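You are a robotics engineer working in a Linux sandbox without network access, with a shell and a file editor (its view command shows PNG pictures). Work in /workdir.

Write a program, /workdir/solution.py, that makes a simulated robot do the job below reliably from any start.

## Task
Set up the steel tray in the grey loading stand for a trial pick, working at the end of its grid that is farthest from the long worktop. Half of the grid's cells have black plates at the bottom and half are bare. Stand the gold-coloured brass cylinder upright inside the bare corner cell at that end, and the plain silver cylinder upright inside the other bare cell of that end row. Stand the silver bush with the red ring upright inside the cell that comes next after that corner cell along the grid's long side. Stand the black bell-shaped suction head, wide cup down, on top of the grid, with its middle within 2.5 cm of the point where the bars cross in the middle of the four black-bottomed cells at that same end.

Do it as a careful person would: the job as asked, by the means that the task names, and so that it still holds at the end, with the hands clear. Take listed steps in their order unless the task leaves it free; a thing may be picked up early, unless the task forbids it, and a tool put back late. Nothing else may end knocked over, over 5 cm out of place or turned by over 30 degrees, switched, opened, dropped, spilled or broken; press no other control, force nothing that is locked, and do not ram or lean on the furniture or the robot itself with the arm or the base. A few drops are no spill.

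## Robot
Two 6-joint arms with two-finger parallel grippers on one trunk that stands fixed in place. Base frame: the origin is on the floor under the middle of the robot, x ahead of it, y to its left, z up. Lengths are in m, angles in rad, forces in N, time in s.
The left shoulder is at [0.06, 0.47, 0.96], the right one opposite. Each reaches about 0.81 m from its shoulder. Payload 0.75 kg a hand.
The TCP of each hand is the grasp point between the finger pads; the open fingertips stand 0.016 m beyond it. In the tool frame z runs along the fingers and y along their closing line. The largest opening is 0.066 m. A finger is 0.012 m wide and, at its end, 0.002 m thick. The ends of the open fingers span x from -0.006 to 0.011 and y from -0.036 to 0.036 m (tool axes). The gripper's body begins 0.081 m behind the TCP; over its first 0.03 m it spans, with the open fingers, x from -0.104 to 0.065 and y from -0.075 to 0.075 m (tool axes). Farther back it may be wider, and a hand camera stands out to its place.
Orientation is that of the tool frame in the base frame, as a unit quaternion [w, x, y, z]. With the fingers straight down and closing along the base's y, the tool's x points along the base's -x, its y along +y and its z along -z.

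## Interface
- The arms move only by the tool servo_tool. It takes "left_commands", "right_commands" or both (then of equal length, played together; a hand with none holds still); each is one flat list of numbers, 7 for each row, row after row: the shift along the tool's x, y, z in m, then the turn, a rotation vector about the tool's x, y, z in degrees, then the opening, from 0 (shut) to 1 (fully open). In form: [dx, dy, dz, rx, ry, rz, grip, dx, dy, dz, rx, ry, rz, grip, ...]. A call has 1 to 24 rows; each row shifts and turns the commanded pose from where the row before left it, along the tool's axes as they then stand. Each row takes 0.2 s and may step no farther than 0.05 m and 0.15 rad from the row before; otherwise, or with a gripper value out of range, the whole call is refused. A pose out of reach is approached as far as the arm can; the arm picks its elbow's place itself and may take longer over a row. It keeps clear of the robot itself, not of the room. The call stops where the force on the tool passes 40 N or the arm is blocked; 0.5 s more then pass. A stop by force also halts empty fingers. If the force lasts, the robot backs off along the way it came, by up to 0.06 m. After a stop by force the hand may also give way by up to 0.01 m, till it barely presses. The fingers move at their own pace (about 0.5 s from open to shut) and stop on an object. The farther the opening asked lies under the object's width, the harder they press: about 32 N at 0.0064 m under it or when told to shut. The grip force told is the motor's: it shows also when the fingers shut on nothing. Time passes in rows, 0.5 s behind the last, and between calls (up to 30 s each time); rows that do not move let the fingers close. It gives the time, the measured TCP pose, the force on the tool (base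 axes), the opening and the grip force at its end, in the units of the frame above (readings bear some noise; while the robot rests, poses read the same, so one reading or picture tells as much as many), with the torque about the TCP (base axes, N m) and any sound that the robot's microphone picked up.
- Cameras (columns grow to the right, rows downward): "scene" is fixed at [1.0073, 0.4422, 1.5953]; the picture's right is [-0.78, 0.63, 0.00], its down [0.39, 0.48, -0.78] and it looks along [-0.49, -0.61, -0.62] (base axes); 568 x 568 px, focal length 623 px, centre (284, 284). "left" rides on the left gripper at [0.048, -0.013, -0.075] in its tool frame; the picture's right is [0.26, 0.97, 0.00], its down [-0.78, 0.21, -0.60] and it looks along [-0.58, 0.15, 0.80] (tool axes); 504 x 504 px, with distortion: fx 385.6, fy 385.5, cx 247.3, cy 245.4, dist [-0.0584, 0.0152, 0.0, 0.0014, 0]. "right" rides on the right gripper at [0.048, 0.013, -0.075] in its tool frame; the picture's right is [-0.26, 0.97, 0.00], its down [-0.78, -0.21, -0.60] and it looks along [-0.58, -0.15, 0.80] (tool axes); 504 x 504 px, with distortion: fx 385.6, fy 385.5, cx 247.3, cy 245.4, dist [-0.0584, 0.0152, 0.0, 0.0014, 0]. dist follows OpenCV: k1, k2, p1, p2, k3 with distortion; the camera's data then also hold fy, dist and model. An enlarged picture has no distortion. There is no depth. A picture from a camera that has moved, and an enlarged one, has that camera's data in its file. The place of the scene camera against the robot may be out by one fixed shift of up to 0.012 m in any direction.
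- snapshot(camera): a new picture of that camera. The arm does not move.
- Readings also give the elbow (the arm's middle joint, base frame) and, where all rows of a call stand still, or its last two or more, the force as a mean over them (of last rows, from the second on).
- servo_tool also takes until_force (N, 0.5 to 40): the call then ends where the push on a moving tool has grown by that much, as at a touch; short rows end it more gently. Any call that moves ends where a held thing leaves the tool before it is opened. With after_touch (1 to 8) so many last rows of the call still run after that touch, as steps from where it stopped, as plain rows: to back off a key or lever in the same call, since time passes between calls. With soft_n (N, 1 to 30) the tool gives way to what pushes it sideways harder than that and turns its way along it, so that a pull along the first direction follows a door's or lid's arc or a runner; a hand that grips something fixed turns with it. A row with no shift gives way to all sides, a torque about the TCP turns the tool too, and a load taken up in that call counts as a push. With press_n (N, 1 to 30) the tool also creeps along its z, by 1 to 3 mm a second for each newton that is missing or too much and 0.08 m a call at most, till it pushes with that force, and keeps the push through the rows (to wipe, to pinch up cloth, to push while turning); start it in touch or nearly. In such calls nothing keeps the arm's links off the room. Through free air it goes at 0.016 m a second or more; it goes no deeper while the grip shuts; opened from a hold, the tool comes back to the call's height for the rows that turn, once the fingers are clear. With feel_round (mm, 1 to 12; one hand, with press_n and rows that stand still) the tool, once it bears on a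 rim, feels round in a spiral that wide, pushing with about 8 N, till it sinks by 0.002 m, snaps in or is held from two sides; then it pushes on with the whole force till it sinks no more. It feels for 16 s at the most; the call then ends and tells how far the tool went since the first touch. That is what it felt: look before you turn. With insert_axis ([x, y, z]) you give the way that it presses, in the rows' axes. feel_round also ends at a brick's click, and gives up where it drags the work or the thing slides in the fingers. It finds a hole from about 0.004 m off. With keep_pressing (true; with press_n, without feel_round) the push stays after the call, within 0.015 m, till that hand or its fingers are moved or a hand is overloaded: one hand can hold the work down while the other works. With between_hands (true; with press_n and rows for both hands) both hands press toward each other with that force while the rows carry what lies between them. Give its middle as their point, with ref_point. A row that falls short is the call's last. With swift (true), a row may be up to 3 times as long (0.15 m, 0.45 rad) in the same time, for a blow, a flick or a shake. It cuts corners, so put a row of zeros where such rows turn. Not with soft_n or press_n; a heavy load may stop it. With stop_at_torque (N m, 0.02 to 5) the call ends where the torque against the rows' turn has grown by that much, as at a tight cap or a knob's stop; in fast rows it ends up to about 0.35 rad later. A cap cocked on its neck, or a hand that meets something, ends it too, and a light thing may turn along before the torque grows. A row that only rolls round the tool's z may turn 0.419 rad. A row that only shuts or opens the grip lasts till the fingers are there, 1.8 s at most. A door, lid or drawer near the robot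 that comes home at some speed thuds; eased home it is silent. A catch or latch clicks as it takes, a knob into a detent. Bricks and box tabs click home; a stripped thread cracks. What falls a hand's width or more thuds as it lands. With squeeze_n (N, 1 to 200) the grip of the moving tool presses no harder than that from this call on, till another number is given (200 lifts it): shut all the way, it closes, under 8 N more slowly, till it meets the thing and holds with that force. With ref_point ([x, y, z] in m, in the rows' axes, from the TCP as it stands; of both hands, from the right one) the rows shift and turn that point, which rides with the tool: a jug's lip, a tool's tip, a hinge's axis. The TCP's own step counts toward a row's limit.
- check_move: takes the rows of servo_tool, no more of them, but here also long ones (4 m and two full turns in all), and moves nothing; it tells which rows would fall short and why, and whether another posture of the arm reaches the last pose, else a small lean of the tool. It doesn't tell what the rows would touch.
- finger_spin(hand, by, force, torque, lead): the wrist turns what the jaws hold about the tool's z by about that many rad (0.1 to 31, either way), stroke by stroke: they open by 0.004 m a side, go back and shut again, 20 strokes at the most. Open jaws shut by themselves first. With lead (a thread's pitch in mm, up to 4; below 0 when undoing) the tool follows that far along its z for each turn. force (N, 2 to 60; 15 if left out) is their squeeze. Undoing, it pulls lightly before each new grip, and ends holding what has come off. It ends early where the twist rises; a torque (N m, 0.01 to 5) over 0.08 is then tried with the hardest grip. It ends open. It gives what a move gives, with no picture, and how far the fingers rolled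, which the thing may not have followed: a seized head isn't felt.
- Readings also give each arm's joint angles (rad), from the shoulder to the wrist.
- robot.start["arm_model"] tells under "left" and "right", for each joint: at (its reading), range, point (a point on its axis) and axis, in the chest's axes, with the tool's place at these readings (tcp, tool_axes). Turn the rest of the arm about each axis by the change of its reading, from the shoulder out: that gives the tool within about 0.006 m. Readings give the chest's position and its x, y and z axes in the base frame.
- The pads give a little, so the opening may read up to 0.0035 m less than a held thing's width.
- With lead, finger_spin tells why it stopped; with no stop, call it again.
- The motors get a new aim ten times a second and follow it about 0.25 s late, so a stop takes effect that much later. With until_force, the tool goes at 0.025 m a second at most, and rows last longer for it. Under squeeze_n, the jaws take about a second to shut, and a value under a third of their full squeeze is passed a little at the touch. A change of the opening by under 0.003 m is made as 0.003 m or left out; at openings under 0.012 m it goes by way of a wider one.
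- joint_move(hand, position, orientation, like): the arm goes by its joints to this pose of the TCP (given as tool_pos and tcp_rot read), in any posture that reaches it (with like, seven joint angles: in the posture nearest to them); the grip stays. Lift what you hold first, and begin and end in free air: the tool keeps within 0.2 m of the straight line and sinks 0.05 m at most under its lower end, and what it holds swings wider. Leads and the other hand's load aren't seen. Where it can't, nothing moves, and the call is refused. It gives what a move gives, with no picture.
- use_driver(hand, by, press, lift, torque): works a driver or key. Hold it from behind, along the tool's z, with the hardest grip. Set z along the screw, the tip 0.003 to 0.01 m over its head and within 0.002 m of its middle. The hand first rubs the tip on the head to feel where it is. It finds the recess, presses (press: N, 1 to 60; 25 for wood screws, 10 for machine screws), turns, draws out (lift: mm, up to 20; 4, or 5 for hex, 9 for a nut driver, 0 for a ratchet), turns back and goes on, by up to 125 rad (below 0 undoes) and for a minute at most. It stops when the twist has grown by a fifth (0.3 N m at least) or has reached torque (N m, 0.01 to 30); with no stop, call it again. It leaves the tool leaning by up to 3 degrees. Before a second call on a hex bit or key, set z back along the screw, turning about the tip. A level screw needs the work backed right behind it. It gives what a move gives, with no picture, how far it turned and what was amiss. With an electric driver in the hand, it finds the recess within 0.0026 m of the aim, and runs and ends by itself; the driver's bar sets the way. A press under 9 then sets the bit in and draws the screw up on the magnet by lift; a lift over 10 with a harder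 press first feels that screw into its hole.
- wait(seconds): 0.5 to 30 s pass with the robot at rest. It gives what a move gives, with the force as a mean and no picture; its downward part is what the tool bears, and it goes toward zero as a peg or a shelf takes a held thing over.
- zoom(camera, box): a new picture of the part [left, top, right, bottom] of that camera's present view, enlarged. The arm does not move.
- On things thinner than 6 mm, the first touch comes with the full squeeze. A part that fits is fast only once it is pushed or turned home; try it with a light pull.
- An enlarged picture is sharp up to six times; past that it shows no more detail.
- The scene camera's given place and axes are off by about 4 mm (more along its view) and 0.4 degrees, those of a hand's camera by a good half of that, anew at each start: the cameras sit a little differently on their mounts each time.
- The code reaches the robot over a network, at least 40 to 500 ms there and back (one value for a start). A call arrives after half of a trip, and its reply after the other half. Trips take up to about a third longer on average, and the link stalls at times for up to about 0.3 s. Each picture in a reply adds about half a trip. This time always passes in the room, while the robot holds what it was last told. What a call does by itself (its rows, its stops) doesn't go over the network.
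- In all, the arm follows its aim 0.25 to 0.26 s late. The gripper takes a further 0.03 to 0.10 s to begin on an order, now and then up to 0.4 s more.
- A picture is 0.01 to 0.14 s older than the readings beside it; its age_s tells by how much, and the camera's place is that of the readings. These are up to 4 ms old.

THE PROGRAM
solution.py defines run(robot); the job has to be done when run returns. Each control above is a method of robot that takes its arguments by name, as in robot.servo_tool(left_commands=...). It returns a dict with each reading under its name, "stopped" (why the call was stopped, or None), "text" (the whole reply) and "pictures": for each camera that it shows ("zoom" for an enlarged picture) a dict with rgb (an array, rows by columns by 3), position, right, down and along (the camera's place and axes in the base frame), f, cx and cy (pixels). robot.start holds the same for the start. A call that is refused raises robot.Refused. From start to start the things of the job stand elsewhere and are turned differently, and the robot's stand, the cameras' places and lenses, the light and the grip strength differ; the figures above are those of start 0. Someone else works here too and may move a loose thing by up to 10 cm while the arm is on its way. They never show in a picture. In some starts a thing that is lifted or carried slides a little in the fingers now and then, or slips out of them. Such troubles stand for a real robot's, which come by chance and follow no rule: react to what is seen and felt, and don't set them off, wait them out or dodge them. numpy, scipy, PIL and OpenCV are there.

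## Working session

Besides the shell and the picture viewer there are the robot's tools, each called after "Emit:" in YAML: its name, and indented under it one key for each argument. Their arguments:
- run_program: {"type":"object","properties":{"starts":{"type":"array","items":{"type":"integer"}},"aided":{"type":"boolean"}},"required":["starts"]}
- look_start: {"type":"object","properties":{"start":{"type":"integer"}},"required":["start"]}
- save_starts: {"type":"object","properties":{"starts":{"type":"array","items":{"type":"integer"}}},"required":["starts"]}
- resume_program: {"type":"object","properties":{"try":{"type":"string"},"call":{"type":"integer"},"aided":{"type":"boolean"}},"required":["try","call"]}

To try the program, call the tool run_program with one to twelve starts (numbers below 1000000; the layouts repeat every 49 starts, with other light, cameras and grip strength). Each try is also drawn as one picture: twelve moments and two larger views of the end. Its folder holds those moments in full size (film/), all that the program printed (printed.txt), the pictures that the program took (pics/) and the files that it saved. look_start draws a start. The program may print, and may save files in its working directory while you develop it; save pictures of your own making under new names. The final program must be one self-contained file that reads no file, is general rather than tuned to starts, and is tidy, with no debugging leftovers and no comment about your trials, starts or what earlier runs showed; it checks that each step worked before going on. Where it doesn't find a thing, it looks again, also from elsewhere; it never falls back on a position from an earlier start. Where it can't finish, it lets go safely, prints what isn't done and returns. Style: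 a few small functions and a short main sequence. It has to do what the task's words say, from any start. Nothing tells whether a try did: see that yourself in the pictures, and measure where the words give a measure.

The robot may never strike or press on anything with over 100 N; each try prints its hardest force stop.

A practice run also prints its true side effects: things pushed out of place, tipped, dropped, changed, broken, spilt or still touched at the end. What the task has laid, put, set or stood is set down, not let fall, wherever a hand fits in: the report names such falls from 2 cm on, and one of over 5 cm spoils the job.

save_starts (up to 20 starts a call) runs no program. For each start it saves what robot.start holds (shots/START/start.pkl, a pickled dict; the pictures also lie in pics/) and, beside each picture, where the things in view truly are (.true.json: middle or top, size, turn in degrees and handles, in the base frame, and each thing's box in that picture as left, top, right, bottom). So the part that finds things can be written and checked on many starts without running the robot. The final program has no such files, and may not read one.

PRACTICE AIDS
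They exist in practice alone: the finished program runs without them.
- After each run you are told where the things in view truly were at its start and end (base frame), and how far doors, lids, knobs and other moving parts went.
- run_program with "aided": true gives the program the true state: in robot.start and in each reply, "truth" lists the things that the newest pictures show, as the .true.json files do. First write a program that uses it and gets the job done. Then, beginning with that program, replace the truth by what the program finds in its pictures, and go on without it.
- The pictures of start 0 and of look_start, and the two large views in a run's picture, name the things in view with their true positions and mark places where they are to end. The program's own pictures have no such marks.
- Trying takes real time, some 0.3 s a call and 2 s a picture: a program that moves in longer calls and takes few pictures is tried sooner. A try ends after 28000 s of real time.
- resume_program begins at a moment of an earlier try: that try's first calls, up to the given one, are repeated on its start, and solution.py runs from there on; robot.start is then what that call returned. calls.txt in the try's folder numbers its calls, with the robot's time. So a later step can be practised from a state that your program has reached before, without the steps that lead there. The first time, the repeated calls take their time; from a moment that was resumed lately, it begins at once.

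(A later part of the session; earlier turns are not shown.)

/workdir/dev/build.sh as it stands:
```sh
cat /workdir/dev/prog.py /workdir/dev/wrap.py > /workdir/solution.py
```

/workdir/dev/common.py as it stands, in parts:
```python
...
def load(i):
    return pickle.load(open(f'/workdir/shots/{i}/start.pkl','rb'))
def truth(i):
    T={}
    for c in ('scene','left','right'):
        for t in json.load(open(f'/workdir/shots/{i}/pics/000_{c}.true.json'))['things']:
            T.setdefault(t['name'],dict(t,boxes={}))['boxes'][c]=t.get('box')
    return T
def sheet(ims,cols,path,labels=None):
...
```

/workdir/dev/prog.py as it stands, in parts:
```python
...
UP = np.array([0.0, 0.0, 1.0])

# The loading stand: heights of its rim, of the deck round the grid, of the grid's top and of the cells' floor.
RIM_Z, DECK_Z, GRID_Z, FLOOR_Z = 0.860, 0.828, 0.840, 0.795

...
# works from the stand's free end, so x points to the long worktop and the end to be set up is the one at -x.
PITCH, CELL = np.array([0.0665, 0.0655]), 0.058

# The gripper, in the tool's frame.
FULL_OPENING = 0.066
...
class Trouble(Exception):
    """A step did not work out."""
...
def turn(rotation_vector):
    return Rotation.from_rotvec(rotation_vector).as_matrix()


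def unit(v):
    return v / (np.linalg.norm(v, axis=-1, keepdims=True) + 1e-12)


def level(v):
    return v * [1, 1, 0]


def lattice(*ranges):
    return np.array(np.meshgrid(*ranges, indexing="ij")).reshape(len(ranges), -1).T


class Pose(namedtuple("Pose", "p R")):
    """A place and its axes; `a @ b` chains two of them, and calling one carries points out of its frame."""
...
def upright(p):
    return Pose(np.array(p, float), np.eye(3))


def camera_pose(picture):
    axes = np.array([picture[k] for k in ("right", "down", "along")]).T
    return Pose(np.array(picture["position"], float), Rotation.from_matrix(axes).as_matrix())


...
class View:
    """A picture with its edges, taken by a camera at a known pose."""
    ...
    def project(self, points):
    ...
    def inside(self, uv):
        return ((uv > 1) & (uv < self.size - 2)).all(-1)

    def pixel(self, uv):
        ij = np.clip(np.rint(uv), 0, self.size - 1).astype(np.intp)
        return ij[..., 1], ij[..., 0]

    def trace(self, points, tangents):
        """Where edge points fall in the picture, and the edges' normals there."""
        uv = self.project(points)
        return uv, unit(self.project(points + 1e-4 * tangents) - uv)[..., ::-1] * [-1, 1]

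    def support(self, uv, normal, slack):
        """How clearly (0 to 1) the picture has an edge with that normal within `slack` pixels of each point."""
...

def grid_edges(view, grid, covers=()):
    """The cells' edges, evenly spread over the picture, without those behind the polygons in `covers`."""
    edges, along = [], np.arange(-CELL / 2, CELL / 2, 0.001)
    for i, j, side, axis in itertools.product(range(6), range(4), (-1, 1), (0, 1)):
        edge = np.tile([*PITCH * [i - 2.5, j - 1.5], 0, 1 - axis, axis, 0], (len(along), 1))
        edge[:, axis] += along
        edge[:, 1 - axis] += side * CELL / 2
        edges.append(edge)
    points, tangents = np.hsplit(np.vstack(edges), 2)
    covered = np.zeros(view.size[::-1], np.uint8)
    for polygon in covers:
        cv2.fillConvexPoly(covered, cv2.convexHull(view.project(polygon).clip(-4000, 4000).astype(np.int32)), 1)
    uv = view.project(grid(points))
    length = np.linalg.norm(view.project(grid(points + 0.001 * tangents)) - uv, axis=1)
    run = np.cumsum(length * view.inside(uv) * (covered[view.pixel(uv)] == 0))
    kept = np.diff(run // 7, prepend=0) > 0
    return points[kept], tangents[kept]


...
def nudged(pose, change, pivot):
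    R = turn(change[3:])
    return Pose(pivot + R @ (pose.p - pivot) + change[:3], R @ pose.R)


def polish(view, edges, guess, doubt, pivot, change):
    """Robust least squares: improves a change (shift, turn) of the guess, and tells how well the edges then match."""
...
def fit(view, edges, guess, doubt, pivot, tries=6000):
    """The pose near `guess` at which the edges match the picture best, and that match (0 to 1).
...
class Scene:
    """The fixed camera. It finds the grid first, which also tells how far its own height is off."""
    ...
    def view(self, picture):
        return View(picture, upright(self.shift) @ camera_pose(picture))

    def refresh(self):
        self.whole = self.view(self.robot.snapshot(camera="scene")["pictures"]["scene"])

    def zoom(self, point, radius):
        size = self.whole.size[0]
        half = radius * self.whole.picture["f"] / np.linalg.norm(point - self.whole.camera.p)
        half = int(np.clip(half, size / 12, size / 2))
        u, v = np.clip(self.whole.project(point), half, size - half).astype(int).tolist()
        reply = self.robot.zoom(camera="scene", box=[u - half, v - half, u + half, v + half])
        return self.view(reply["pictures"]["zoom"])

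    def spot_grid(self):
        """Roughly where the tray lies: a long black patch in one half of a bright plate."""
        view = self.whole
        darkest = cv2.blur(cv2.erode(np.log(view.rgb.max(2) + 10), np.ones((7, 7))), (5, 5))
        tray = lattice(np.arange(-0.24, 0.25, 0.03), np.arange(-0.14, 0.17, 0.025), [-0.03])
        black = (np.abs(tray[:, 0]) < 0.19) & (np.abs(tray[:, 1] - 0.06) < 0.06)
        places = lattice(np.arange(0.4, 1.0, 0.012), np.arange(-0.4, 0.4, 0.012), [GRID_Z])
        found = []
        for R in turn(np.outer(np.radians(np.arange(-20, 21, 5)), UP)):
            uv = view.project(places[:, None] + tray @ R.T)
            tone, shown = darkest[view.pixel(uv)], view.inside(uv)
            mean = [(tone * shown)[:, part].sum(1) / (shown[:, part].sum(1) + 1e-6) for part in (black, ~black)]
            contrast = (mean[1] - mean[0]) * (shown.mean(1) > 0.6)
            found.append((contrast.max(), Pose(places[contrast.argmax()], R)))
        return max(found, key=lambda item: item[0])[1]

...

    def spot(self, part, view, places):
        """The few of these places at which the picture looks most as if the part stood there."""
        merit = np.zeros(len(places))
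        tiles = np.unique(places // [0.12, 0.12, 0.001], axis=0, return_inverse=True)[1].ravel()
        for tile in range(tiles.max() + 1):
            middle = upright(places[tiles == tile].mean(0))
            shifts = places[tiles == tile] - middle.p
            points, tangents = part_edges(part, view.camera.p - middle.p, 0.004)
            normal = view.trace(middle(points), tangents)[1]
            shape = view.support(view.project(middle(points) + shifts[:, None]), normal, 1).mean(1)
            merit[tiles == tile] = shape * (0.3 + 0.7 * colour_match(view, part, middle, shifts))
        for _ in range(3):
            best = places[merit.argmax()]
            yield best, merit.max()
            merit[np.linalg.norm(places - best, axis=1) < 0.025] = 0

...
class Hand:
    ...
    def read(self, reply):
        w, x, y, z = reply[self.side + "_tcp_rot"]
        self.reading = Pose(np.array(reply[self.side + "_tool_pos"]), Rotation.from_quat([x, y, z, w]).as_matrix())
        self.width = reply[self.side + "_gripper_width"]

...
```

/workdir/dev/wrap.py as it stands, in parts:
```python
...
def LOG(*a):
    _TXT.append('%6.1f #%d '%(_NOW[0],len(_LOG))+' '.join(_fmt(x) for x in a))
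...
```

View /workdir/view/a.png

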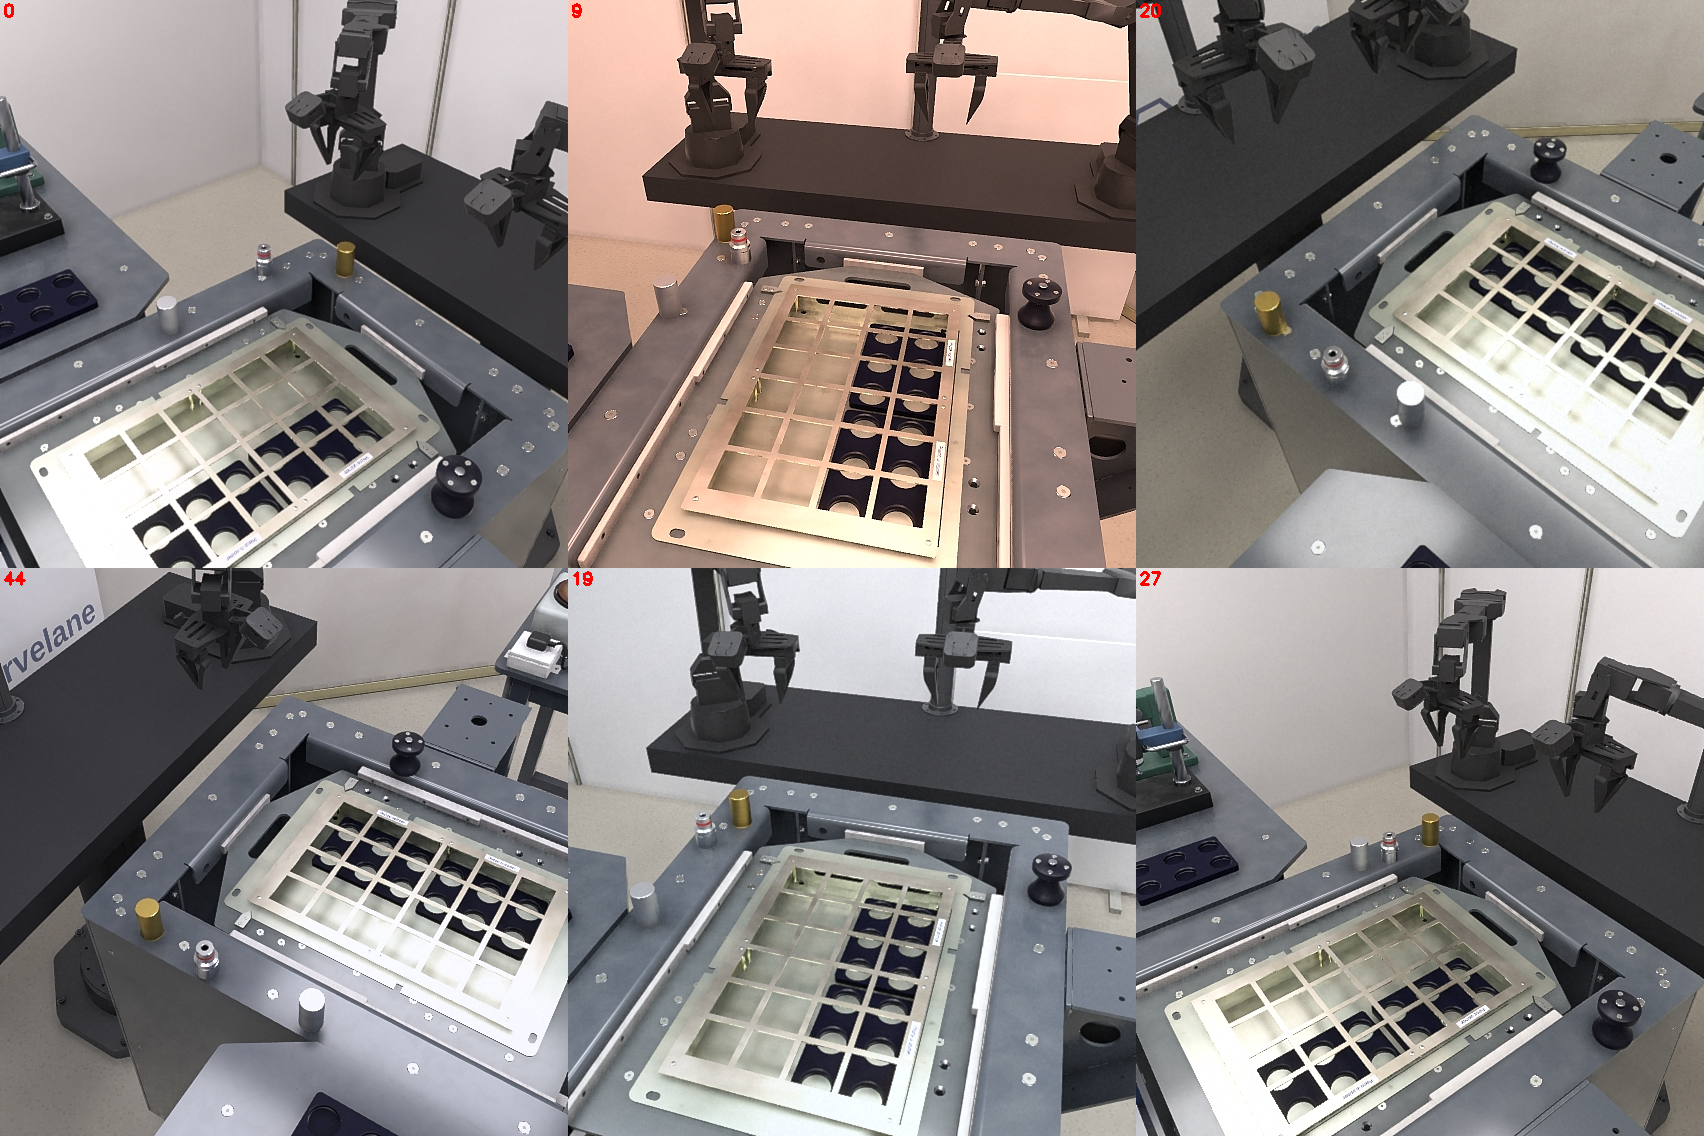

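```bash
cd /workdir/dev && python3 - <<'E'
import re
s=open('prog.py').read()
old=s[s.index("def grid_edges"):s.index("    covered = np.zeros")]
new='''def grid_edges(view, grid, covers=()):
    """The edges of the grid's top, evenly spread over the picture, without those behind the polygons in `covers`."""
    boxes = [(PITCH * cell, np.full(2, CELL / 2)) for cell in lattice(np.arange(-2.5, 3), np.arange(-1.5, 2))]
    edges = []
    for (middle, half), side, axis in itertools.product([*boxes, FRAME], (-1, 1), (0, 1)):
        along = np.arange(-half[axis], half[axis], 0.001)
        edge = np.tile([*middle, 0, 1 - axis, axis, 0], (len(along), 1))
        edge[:, axis] += along
        edge[:, 1 - axis] += side * half[1 - axis]
        edges.append(edge)
    points, tangents = np.hsplit(np.vstack(edges), 2)
'''
s=s.replace(old,new)
s=s.replace("PITCH, CELL = np.array([0.0665, 0.0655]), 0.058\n","PITCH, CELL = np.array([0.0665, 0.0655]), 0.058\nFRAME = (0.0, -0.002), (0.224, 0.145)\n")
open('prog.py','w').write(s)
E
cat > s2.py <<'E'
from common import *
import prog, time, sys
from prog import *
prog.LOG=lambda *a:None
for i in range(49):
    s=load(i); T=truth(i); sc=Scene.__new__(Scene); sc.shift=np.zeros(3); v=sc.whole=sc.view(s['pictures']['scene'])
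    t0=time.time(); g=sc.spot_grid(); t1=time.time()
    gt=np.array(T['steel cell grid']['centre'])+[0.0005,0.002,0]
    g2,m=fit(v,grid_edges(v,g),g,[0.015,0.015,0.004,0,0,0.05],g.p,20000); t2=time.time()
    res=[]
    for c in lattice([-1,0,1],[-1,0,1],[0]):
        h=Pose(g2(c*[*PITCH,0]),g2.R)
        e=grid_edges(v,h)
        ch,mm=polish(v,e,h,np.array([0.003,0.003,0.003,1e-7,1e-7,0.01]),h.p,np.zeros(6))
        res.append((mm,len(e[0]),nudged(h,ch,h.p)))
    res.sort(key=lambda r:-r[0])
    print('%2d'%i,((g2.p-gt-[0,0,0.023])*1000).round().astype(int),'%.2f'%m,'->',((res[0][2].p-gt-[0,0,0.023])*1000).round().astype(int),' '.join('%.2f'%r[0] for r in res[:3]),'%.1f'%(time.time()-t2))
E
python3 s2.py
```

```text
 0 [-6  2 -5] 0.59 -> [-6  2 -6] 0.62 0.54 0.51 0.2
 1 [ -8 -11   0] 0.66 -> [ -8 -11   0] 0.67 0.59 0.54 0.1
 2 [-8 -1  0] 0.57 -> [-8 -1  0] 0.58 0.50 0.48 0.2
 3 [ 0 -2  0] 0.62 -> [ 0 -2  0] 0.63 0.56 0.52 0.1
 4 [-6  1  6] 0.62 -> [-5  2  7] 0.64 0.55 0.53 0.2
 5 [ 6 -7  7] 0.69 -> [ 6 -5  8] 0.70 0.62 0.59 0.1
 6 [-2 -2  1] 0.65 -> [-1 -1  2] 0.66 0.58 0.55 0.1
 7 [ 0 10 -5] 0.63 -> [-1 10 -7] 0.62 0.52 0.52 0.2
 8 [-7  0  3] 0.59 -> [-7  0  4] 0.61 0.55 0.54 0.2
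 9 [-6  2  7] 0.60 -> [-5  2  9] 0.63 0.53 0.53 0.1
10 [-2 -5 -1] 0.64 -> [-2 -5 -1] 0.65 0.56 0.56 0.2
11 [-6  6  6] 0.60 -> [-5  6  7] 0.60 0.52 0.49 0.2
12 [ 4  4 -3] 0.66 -> [ 4  4 -3] 0.68 0.61 0.60 0.2
13 [-5 -6  4] 0.61 -> [-5 -5  5] 0.61 0.50 0.47 0.2
14 [ 5 -4  3] 0.58 -> [ 5 -3  4] 0.58 0.51 0.49 0.1
15 [ -5 -14   2] 0.67 -> [ -5 -14   3] 0.67 0.57 0.55 0.2
16 [ 1 -1 -1] 0.68 -> [ 1 -1 -1] 0.69 0.56 0.55 0.2
17 [ -3  -4 -10] 0.60 -> [ -4  -3 -11] 0.62 0.55 0.52 0.1
18 [-6 12 -1] 0.37 -> [-6 81 -1] 0.39 0.38 0.34 0.2
19 [-12  -4   0] 0.60 -> [-12  -4   0] 0.60 0.54 0.50 0.2
20 [ 4 10  7] 0.62 -> [5 9 9] 0.63 0.57 0.56 0.1
21 [-2 -3  4] 0.63 -> [-2 -2  6] 0.63 0.53 0.53 0.2
22 [-11  13   3] 0.68 -> [-11  13   3] 0.67 0.58 0.57 0.1
23 [ 0  0 -2] 0.68 -> [ 0  0 -2] 0.67 0.60 0.59 0.2
24 [-7  1  0] 0.72 -> [-7  1  1] 0.70 0.60 0.57 0.2
25 [-2 -9  2] 0.62 -> [-2 -8  3] 0.63 0.53 0.53 0.2
26 [-10  -3   6] 0.64 -> [-9 -2  7] 0.65 0.54 0.53 0.1
27 [-7 -6  1] 0.66 -> [-6 -6  2] 0.67 0.56 0.55 0.2
28 [-2  5  0] 0.54 -> [-2  5  0] 0.57 0.53 0.44 0.2
29 [  3 -10   3] 0.64 -> [  3 -10   3] 0.62 0.55 0.53 0.2
30 [-5  5 -2] 0.65 -> [-5  4 -3] 0.64 0.60 0.54 0.2
31 [ 9 -2  1] 0.61 -> [10 -2  1] 0.61 0.55 0.53 0.2
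32 [ 5 -7 -4] 0.64 -> [ 5 -8 -5] 0.65 0.52 0.52 0.2
33 [ 0 -4  0] 0.50 -> [ 0 -4  0] 0.51 0.50 0.43 0.2
34 [ 0 -2  7] 0.68 -> [ 0 -1  8] 0.68 0.56 0.54 0.2
35 [5 2 5] 0.56 -> [5 2 6] 0.56 0.49 0.48 0.2
36 [-1 -7  0] 0.63 -> [ 0 -7  0] 0.62 0.55 0.54 0.2
37 [-1 -9  4] 0.64 -> [-1 -8  5] 0.63 0.53 0.53 0.2
38 [-2 -2 -3] 0.58 -> [-2 -2 -3] 0.56 0.51 0.48 0.2
39 [ 0 -6  2] 0.59 -> [ 0 -5  3] 0.60 0.50 0.49 0.2
40 [  2 -15   2] 0.66 -> [  2 -14   2] 0.65 0.56 0.56 0.1
41 [-6  5 -1] 0.68 -> [-6  5  0] 0.68 0.58 0.56 0.2
42 [-17  -9   7] 0.62 -> [-16  -9   9] 0.67 0.58 0.56 0.2
43 [ -1 -11   2] 0.60 -> [ -1 -11   3] 0.59 0.51 0.50 0.2
44 [-3  9  1] 0.72 -> [-3  9  2] 0.71 0.62 0.57 0.2
45 [-6  2  1] 0.67 -> [-6  2  1] 0.67 0.58 0.57 0.2
46 [ 1 -1 -1] 0.62 -> [ 1 -1 -1] 0.62 0.55 0.52 0.2
47 [-8 -7  1] 0.65 -> [-8 -7  1] 0.65 0.56 0.52 0.2
48 [-4  0 -2] 0.64 -> [-4  0 -2] 0.65 0.54 0.52 0.2
```

```bash
cd /workdir/dev && cat > t8.py <<'E'
from common import *
import prog
from prog import *
ims=[]
L=(18,33,28,30,8,35)
for i in L:
    s=load(i); T=truth(i); p=s['pictures']['scene']; v=View(p,camera_pose(p))
    gt=np.array(T['steel cell grid']['centre'])+[0.0005,0.002,0.023]
    g=upright(gt); g,m=fit(v,grid_edges(v,g),g,[0.008,0.008,0.004,0,0,0.01],g.p,20000)
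    im=p['rgb'].copy(); e=grid_edges(v,g); uv,n=v.trace(g(e[0]),e[1]); su=v.support(uv,n,1)
    for (u,w),q in zip(uv,su): cv2.circle(im,(int(round(u)),int(round(w))),1,(0,200,0) if q>0.3 else (255,0,0),-1)
    ims.append(im)
sheet(ims,3,'/workdir/view/a.png',L)
E
python3 t8.py
```

```text
(no output)
```

View /workdir/view/a.png

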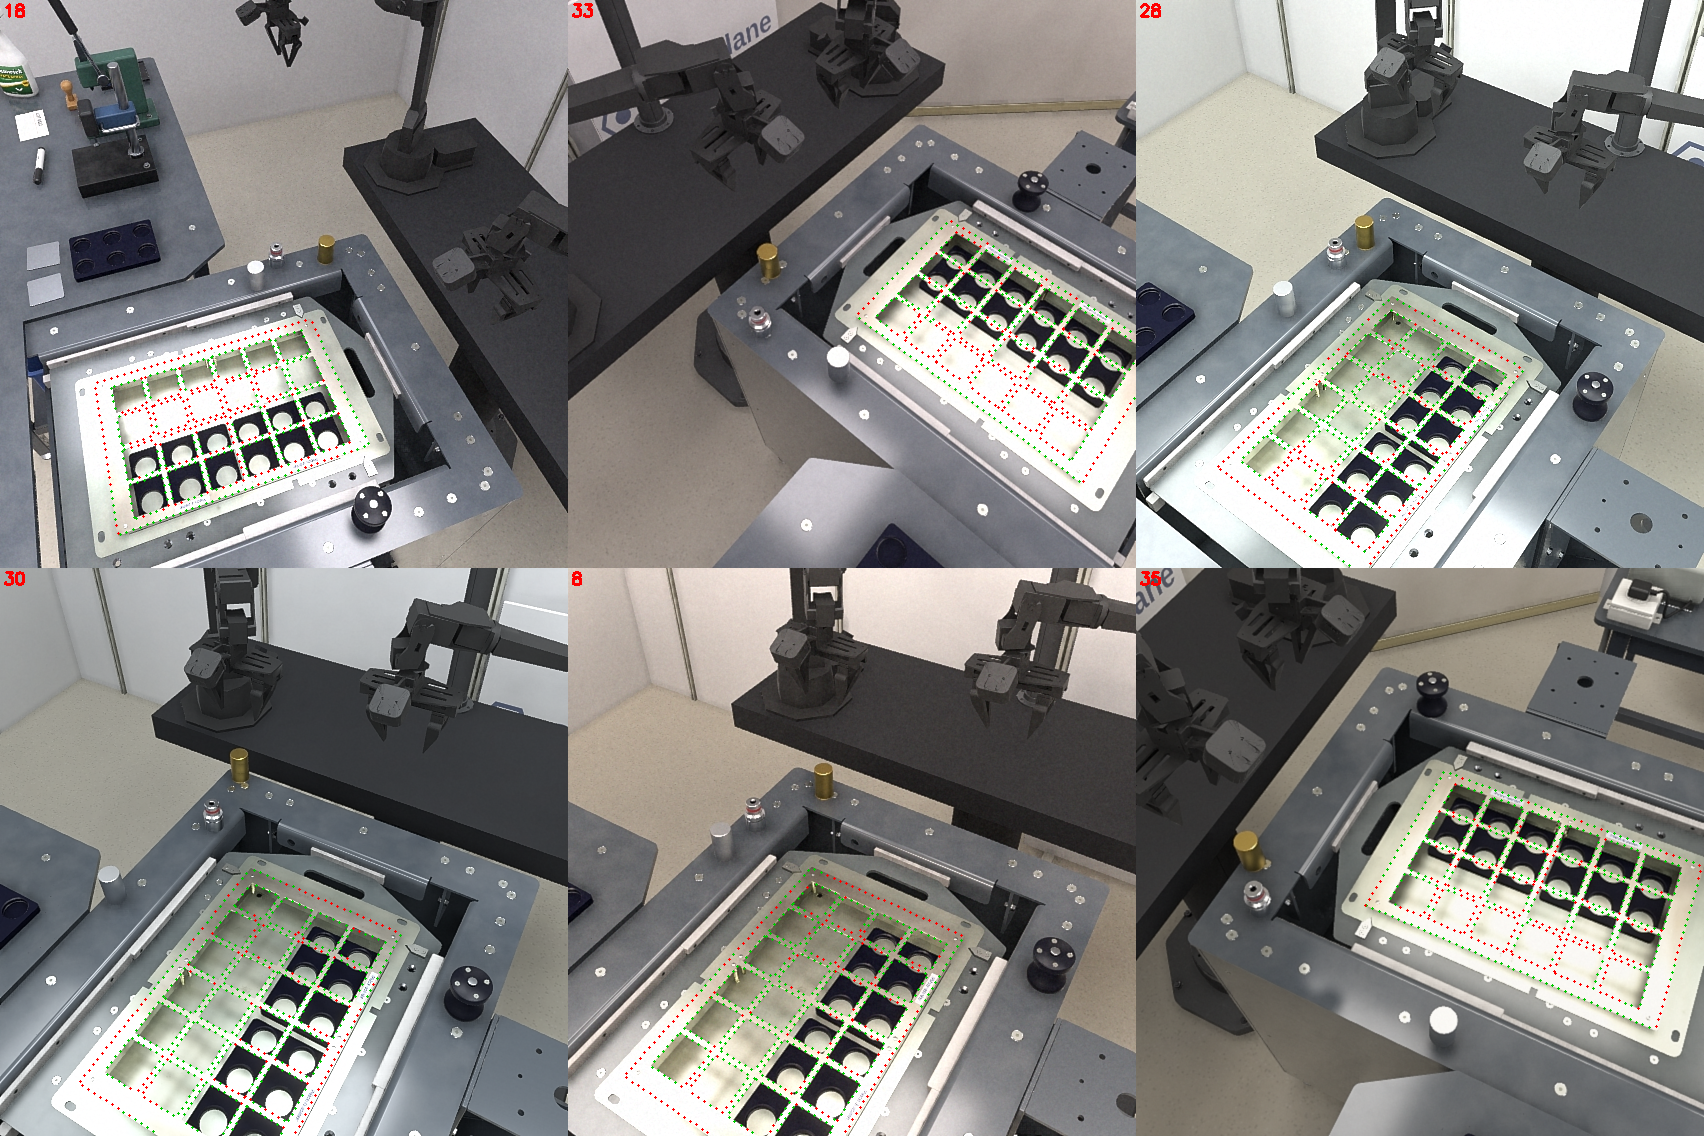

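```bash
cd /workdir/dev && cat > s2.py <<'E'
from common import *
import prog, time, sys
from prog import *
prog.LOG=lambda *a:None
def contrast(view,tone,places,R,step,bars):
    top=lattice(np.arange(-0.24,0.241,step),np.arange(-0.16,0.161,step),[0])
    eye=(view.camera.p-places)@R
    under=top+(top-eye[:,None])*(0.037/eye[:,None,2:])
    black=(np.abs(top[:,:2])<[0.195,0.127]).all(1)&(np.abs(under[...,:2]-[0,0.066])<[0.2,0.066]).all(-1)
    if bars: black&=(np.abs(top[:,:2]%PITCH-PITCH/2)<CELL/2).all(1)
    uv=view.project(places[:,None]+top@R.T)
    t,shown=tone[view.pixel(uv)],view.inside(uv)
    m=[(t*shown*p).sum(1)/((shown*p).sum(1)+1e-6) for p in (black,~black)]
    return (m[1]-m[0])*(shown.mean(1)>0.6)
for i in range(49):
    s=load(i); T=truth(i); sc=Scene.__new__(Scene); sc.shift=np.zeros(3); v=sc.whole=sc.view(s['pictures']['scene'])
    t0=time.time()
    raw=np.log(v.rgb.max(2)+10)
    tone=cv2.blur(cv2.erode(raw,np.ones((7,7))),(5,5))
    places = lattice(np.arange(0.4, 1.0, 0.012), np.arange(-0.4, 0.4, 0.012), [GRID_Z])
    found=[]
    for R in turn(np.outer(np.radians(np.arange(-20, 21, 5)), UP)):
        c=contrast(v,tone,places,R,0.02,False); found.append((c.max(),Pose(places[c.argmax()],R)))
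    g=max(found,key=lambda f:f[0])[1]
    t1=time.time()
    gt=np.array(T['steel cell grid']['centre'])+[0.0005,0.002,0.023]
    g2,m=fit(v,grid_edges(v,g),g,[0.015,0.015,0.004,0,0,0.05],g.p,20000); t2=time.time()
    pl=g2(lattice([-1,0,1],[-1,0,1],[0])*[*PITCH,0])
    c=contrast(v,raw,pl,g2.R,0.004,True); c2=contrast(v,tone,pl,g2.R,0.02,False)
    print('%2d'%i,((g.p-gt)*1000).round().astype(int)[:2],'%3.0f'%np.degrees(np.arcsin(g.R[1,0])),((g2.p-gt)*1000).round().astype(int),'%.2f'%m,'->',c.argmax(),np.sort(c)[::-1][:3].round(2),c2.argmax(),np.sort(c2)[::-1][:3].round(2),'%.1f'%(t1-t0))
E
python3 s2.py
```

```text
 0 [-10  -2]   0 [-6  2 -5] 0.59 -> 4 [0.86 0.76 0.59] 4 [0.93 0.77 0.6 ] 2.7
 1 [-10 -14]   0 [ -8 -11   0] 0.66 -> 4 [0.88 0.64 0.64] 4 [1.07 0.7  0.69] 1.8
 2 [ 2 -4]   0 [-8 -1  0] 0.56 -> 4 [0.77 0.75 0.5 ] 4 [0.97 0.91 0.58] 2.2
 3 [ 0 -4]   0 [ 0 -2  0] 0.64 -> 4 [0.77 0.69 0.53] 4 [1.05 0.87 0.71] 2.1
 4 [-10  -4]   0 [-7  1  6] 0.60 -> 4 [0.82 0.69 0.58] 4 [1.06 0.81 0.69] 2.1
 5 [ 14 -18]   0 [ 6 -7  7] 0.69 -> 4 [1.02 0.85 0.67] 4 [1.22 0.91 0.71] 2.1
 6 [ 2 -7]   0 [-2 -1  1] 0.65 -> 4 [0.84 0.78 0.58] 4 [0.99 0.83 0.64] 2.3
 7 [12  7]   0 [-1 10 -5] 0.63 -> 4 [0.9  0.74 0.54] 4 [1.24 0.95 0.71] 2.0
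 8 [-12  -4]   0 [-8  0  3] 0.60 -> 4 [0.83 0.8  0.56] 4 [1.02 0.86 0.67] 2.4
 9 [-12  -5]   0 [-5  2  8] 0.61 -> 4 [1.14 0.9  0.85] 4 [1.35 1.03 0.98] 2.2
10 [ 14 -17]   0 [-2 -4 -1] 0.64 -> 4 [0.89 0.65 0.64] 4 [1.01 0.67 0.65] 2.1
11 [-10   8]   0 [-6  6  6] 0.60 -> 4 [0.87 0.62 0.61] 4 [1.12 0.77 0.7 ] 2.1
12 [ 2 -4]   0 [ 4  4 -3] 0.66 -> 4 [0.99 0.92 0.66] 4 [1.09 0.99 0.66] 2.0
13 [-10 -17]   0 [-5 -6  4] 0.61 -> 4 [0.93 0.7  0.68] 4 [1.01 0.75 0.75] 2.0
14 [  2 -17]   0 [ 5 -4  4] 0.59 -> 4 [0.85 0.62 0.6 ] 4 [0.95 0.66 0.62] 1.9
15 [  2 -14]   0 [ -5 -13   3] 0.68 -> 4 [0.86 0.63 0.59] 4 [0.95 0.64 0.57] 1.9
16 [ 2 -5]   0 [ 1 -1  0] 0.68 -> 4 [0.97 0.73 0.69] 4 [1.1  0.73 0.72] 1.9
17 [  0 -17]   0 [ -3  -4 -10] 0.61 -> 4 [1.02 0.84 0.69] 4 [1.38 1.05 0.85] 2.0
18 [2 5]   0 [-6  6 -1] 0.49 -> 4 [0.8  0.62 0.5 ] 4 [1.16 0.81 0.66] 2.0
19 [-10  -4]   0 [-12  -4   1] 0.62 -> 4 [0.87 0.7  0.62] 4 [1.07 0.81 0.79] 1.7
20 [2 7]   0 [ 5 10  8] 0.63 -> 4 [1.01 0.96 0.68] 4 [1.3  1.13 0.83] 1.7
21 [-10  -5]   0 [-2 -3  4] 0.63 -> 4 [0.8  0.69 0.57] 4 [1.05 0.83 0.71] 1.8
22 [ 2 -4]   0 [-11  14   3] 0.66 -> 4 [0.62 0.57 0.41] 4 [0.95 0.6  0.59] 1.8
23 [ 2 -5]   0 [ 0  0 -2] 0.68 -> 4 [1.06 1.   0.73] 4 [1.35 1.23 0.85] 2.0
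24 [ 2 10]   0 [-7  1  0] 0.71 -> 4 [1.   0.79 0.67] 4 [1.17 0.84 0.69] 2.0
25 [ 14 -16]   0 [-2 -9  2] 0.62 -> 4 [0.85 0.62 0.61] 4 [0.94 0.66 0.63] 1.7
26 [-10 -17]   0 [-10  -3   6] 0.63 -> 4 [0.92 0.68 0.67] 4 [1.1  0.74 0.71] 1.7
27 [-10 -16]   0 [-7 -6  1] 0.66 -> 4 [0.91 0.69 0.66] 4 [1.02 0.7  0.67] 1.9
28 [-10   8]   0 [-2  5  1] 0.56 -> 4 [0.79 0.62 0.55] 4 [1.02 0.7  0.68] 2.1
29 [  2 -17]   0 [  3 -11   3] 0.62 -> 4 [0.95 0.73 0.68] 4 [1.06 0.73 0.65] 1.9
30 [-10   8]   0 [-5  5 -2] 0.65 -> 4 [0.75 0.71 0.51] 4 [0.95 0.81 0.64] 2.0
31 [14 -2]   0 [ 9 -2  1] 0.62 -> 4 [0.85 0.83 0.59] 4 [1.03 1.   0.67] 1.8
32 [14 -5]   0 [ 5 -6 -4] 0.62 -> 4 [0.88 0.65 0.6 ] 4 [1.14 0.78 0.72] 1.8
33 [ 2 -6]   0 [ 0 -4  0] 0.51 -> 4 [1.01 0.9  0.66] 4 [1.38 1.14 0.83] 2.0
34 [  2 -16]   0 [ 0 -2  7] 0.67 -> 4 [0.94 0.69 0.68] 4 [1.06 0.77 0.75] 2.0
35 [14  6]   0 [5 2 5] 0.55 -> 4 [1.08 0.9  0.71] 4 [1.42 1.08 0.85] 2.1
36 [ 12 -17]   0 [ 0 -7  0] 0.64 -> 4 [0.87 0.65 0.61] 4 [0.98 0.62 0.57] 1.8
37 [  2 -14]   0 [-1 -9  4] 0.63 -> 4 [0.84 0.64 0.6 ] 4 [1.03 0.75 0.64] 2.0
38 [ 2 -4]   0 [-1 -1 -2] 0.57 -> 4 [0.87 0.74 0.62] 4 [0.97 0.73 0.65] 1.8
39 [-10  -5]   0 [ 0 -6  2] 0.59 -> 4 [0.68 0.57 0.47] 4 [0.93 0.76 0.62] 1.9
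40 [ 14 -14]   0 [  2 -14   3] 0.67 -> 4 [0.91 0.68 0.64] 4 [1.13 0.77 0.73] 1.7
41 [-10  -5]   0 [-6  5  0] 0.68 -> 4 [0.79 0.78 0.49] 4 [1.1  1.   0.62] 2.0
42 [-22 -14]   0 [-17  -9   7] 0.62 -> 4 [0.9  0.72 0.62] 4 [1.16 0.86 0.81] 1.8
43 [  2 -16]   0 [ -1 -11   2] 0.61 -> 4 [0.88 0.71 0.64] 4 [1.   0.7  0.68] 1.9
44 [14 -4]   0 [-3  8  2] 0.72 -> 4 [0.99 0.8  0.65] 4 [1.1  0.79 0.63] 1.7
45 [ 2 -4]  -5 [-6  2  0] 0.66 -> 4 [1.   0.83 0.66] 4 [1.14 0.84 0.66] 1.8
46 [ 2 -4]   0 [ 1 -1 -1] 0.62 -> 4 [0.84 0.82 0.57] 4 [1.02 0.89 0.63] 1.9
47 [-10 -16]   0 [-8 -7  0] 0.65 -> 4 [0.83 0.7  0.56] 4 [1.04 0.83 0.68] 1.7
48 [ 2 -4]   0 [-3  0 -1] 0.66 -> 4 [0.83 0.62 0.57] 4 [1.03 0.76 0.75] 1.7
```

```bash
cd /workdir/dev && cat > s2.py <<'E'
from common import *
import prog, time, sys
from prog import *
prog.LOG=lambda *a:None
def contrast(view,tone,places,R,X):
    top=lattice(np.arange(-X,X+0.001,0.02),np.arange(-0.16,0.161,0.02),[0])
    eye=(view.camera.p-places)@R
    under=top+(top-eye[:,None])*(0.037/eye[:,None,2:])
    black=(np.abs(top[:,:2])<[0.195,0.127]).all(1)&(np.abs(under[...,:2]-[0,0.066])<[0.2,0.066]).all(-1)
    uv=view.project(places[:,None]+top@R.T)
    t,w=tone[view.pixel(uv)],view.inside(uv)
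    n=w.sum(1,keepdims=True)+1e-6
    a,b=[w*(q-(q*w).sum(1,keepdims=True)/n) for q in (-t,black)]
    return (a*b).sum(1)/np.sqrt((a*a).sum(1)*(b*b).sum(1)+1e-9)*(w.mean(1)>0.6)
R_=[]
for i in range(49):
    s=load(i); T=truth(i); sc=Scene.__new__(Scene); sc.shift=np.zeros(3); v=sc.whole=sc.view(s['pictures']['scene'])
    raw=np.log(v.rgb.max(2)+10)
    tone=cv2.blur(cv2.erode(raw,np.ones((7,7))),(5,5))
    gt=np.array(T['steel cell grid']['centre'])+[0.0005,0.002,0.023]; g=upright(gt)
    g2,m=fit(v,grid_edges(v,g),g,[0.008,0.008,0.004,0,0,0.01],g.p,10000)
    pl=g2(lattice([-1,0,1],[-1,0,1],[0])*[*PITCH,0])
    out='%2d'%i; r=[]
    for X in (0.24,0.26,0.28):
        c=contrast(v,tone,pl,g2.R,X); o=np.delete(c,4); r.append(c[4]-o.max())
        out+=' | %.2f %.2f (%d)'%(c[4],o.max(),np.argsort(c)[-2])
    R_.append(r)
    if r[0]<0.1: print(out)
print(np.min(R_,0),np.mean(R_,0))
E
python3 s2.py
```

```text
 2 | 0.73 0.64 (7) | 0.65 0.61 (7) | 0.57 0.61 (4)
12 | 0.65 0.58 (7) | 0.61 0.57 (7) | 0.56 0.58 (4)
23 | 0.80 0.70 (7) | 0.75 0.69 (7) | 0.69 0.69 (7)
31 | 0.77 0.68 (7) | 0.70 0.67 (7) | 0.64 0.67 (4)
[ 0.07412869  0.02508634 -0.03777313] [0.20549462 0.16125435 0.10453759]
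```

```bash
cd /workdir/dev && python3 - <<'E'
s=open('prog.py').read()
old=s[s.index("    def spot_grid"):s.index("    def spot(self")]
new='''    def likeliest_tray(self, places, R):
        """The place at which black plates show best under one half of a bright grid, and how well (-1 to 1)."""
        view = self.whole
        darkest = cv2.blur(cv2.erode(np.log(view.rgb.max(2) + 10), np.ones((7, 7))), (5, 5))
        top = lattice(np.arange(-0.24, 0.25, 0.02), np.arange(-0.16, 0.17, 0.02), [0])
        eye = ((view.camera.p - places) @ R)[:, None]
        bottom = (top + (top - eye) * (GRID_Z - PLATE_Z) / eye[..., 2:])[..., :2]
        black = (np.abs(top[:, :2]) < [3, 2] * PITCH - 0.004).all(-1)
        black = black & (np.abs(bottom - [0, 1] * PITCH) < [3, 1] * PITCH).all(-1)
        uv = view.project(places[:, None] + top @ R.T)
        shown = view.inside(uv)
        a, b = (unit(shown * (q - (q * shown).sum(1, keepdims=True) / (shown.sum(1, keepdims=True) + 1e-6)))
                for q in (-darkest[view.pixel(uv)], black))
        likeness = (a * b).sum(1) * (shown.mean(1) > 0.6)
        return likeness.max(), Pose(places[likeness.argmax()], R)

    def find_grid(self):
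        places = lattice(np.arange(0.4, 1.0, 0.012), np.arange(-0.4, 0.4, 0.012), [GRID_Z])
        neighbours = lattice([-1, 0, 1], [-1, 0, 1], [0]) * [*PITCH, 0]
        for radius in (0.2, 0.16, 0.25):
            turns = turn(np.outer(np.radians(np.arange(-20, 21, 5)), UP))
            grid = max((self.likeliest_tray(places, R) for R in turns), key=lambda found: found[0])[1]
            view = self.zoom(grid(np.array([-0.06, 0, 0])), radius)
            grid, match = fit(view, grid_edges(view, grid), grid, [0.015, 0.015, 0.004, 0, 0, 0.05], grid.p, 20000)
            grid = self.likeliest_tray(grid(neighbours), grid.R)[1]
            LOG('scene grid', grid.p, match)
            self.shift += UP * (GRID_Z - grid.p[2]) * (match > 0.35)
            self.refresh()
            if match > 0.35:
                return Pose(level(grid.p) + UP * GRID_Z, grid.R)
        raise Trouble("the grid was not found")

'''
s=s.replace(old,new)
s=s.replace("""# The loading stand: heights of its rim, of the deck round the grid, of the grid's top and of the cells' floor.
RIM_Z, DECK_Z, GRID_Z, FLOOR_Z = 0.860, 0.828, 0.840, 0.795""","""# Heights in the loading stand: its rim, the deck round the grid, the grid's top, the black plates, the bare floor.
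RIM_Z, DECK_Z, GRID_Z, PLATE_Z, FLOOR_Z = 0.860, 0.828, 0.840, 0.803, 0.795""")
s=s.replace("""    covered = np.zeros(view.size[::-1], np.uint8)
""","""    covered = cv2.erode((view.rgb.min(2) > 245).astype(np.uint8), np.ones((9, 9)))
""")
s=s.replace('''"""The edges of the grid's top, evenly spread over the picture, without those behind the polygons in `covers`."""''','''"""The edges of the grid's top, evenly spread over the picture, but not in glare or behind the `covers`."""''')
open('prog.py','w').write(s)
E
sh build.sh
```

```text
(no output)
```

Emit:
run_program:
  starts: [0,2]
  aided: true

```text
start 0: the program ran to its end; ended at 220 s after 151 calls; force stops 0; side effects: suction head tipped; suction head was dropped, not set down; suction head was let fall 7 cm into its place; picture: runs/009_start0/film.png
truly, at the start (base frame, m): red-ringed short bush middle [0.434, -0.343, 0.889], turned 173.0 degrees; aluminium blank middle [0.663, -0.313, 0.89], turned 127.0 degrees; brass blank middle [0.313, -0.244, 0.89], turned -85.0 degrees; suction head middle [0.544, 0.213, 0.89], turned 63.0 degrees; steel cell grid middle [0.698, -0.052, 0.817], turned 90.0 degrees; vent button middle [0.544, 0.213, 0.922], slid to -0.0 (shut 0.0, open 0.003); black nest plate middle [0.599, 0.013, 0.8], turned 90.0 degrees
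truly, at the end (base frame, m): red-ringed short bush middle [0.599, -0.148, 0.824], turned -175.0 degrees; aluminium blank middle [0.53, -0.082, 0.825], turned 153.0 degrees; brass blank middle [0.534, -0.147, 0.825], turned -95.0 degrees; suction head middle [0.524, 0.047, 0.847], turned -67.0 degrees; steel cell grid middle [0.698, -0.052, 0.817], turned 90.0 degrees
truly, parts that move: vent button slides from 0 (shut) to 3 (open) mm: -0 at the start, -0 to -0 on the way, -0 at the end; sliding carrier plate slides from 0 (shut) to 240 (open) mm: 0 at the start, 0 to 0 on the way, 0 at the end
silver cylinder it was not found
suction head stopped in row 6 (left hand): the held thing left the tool; the commanded pose is now the measured one
suction head it was not found
suction head it was not found

start 2: the program ran to its end; ended at 182 s after 140 calls; force stops 0; side effects: none; picture: runs/009_start2/film.png
truly, at the start (base frame, m): red-ringed short bush middle [0.445, -0.296, 0.889], turned 58.0 degrees; second outer open grid cell top [0.599, -0.098, 0.795], turned 90.0 degrees; aluminium blank middle [0.583, -0.301, 0.89], turned 106.0 degrees; first inner open grid cell top [0.532, -0.033, 0.795], turned 90.0 degrees; brass blank middle [0.35, -0.233, 0.89], turned 175.0 degrees; first outer open grid cell top [0.532, -0.098, 0.795], turned 90.0 degrees; suction head middle [0.535, 0.265, 0.89], turned 37.0 degrees; steel cell grid middle [0.698, -0.002, 0.817], turned 90.0 degrees; vent button middle [0.535, 0.265, 0.922], slid to -0.0 (shut 0.0, open 0.003); black nest plate middle [0.599, 0.063, 0.8], turned 90.0 degrees
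truly, at the end (base frame, m): red-ringed short bush middle [0.602, -0.097, 0.824], turned 67.0 degrees; second outer open grid cell top [0.599, -0.098, 0.795], turned 90.0 degrees; aluminium blank middle [0.531, -0.031, 0.825], turned 131.0 degrees; first inner open grid cell top [0.532, -0.033, 0.795], turned 90.0 degrees; brass blank middle [0.532, -0.097, 0.825], turned 173.0 degrees; first outer open grid cell top [0.532, -0.098, 0.795], turned 90.0 degrees; suction head middle [0.566, 0.063, 0.87], turned 21.0 degrees; steel cell grid middle [0.698, -0.001, 0.817], turned 90.0 degrees
truly, parts that move: vent button slides from 0 (shut) to 3 (open) mm: -0 at the start, -0 to -0 on the way, -0 at the end; sliding carrier plate slides from 0 (shut) to 240 (open) mm: 0 at the start, 0 to 0 on the way, 0 at the end
```

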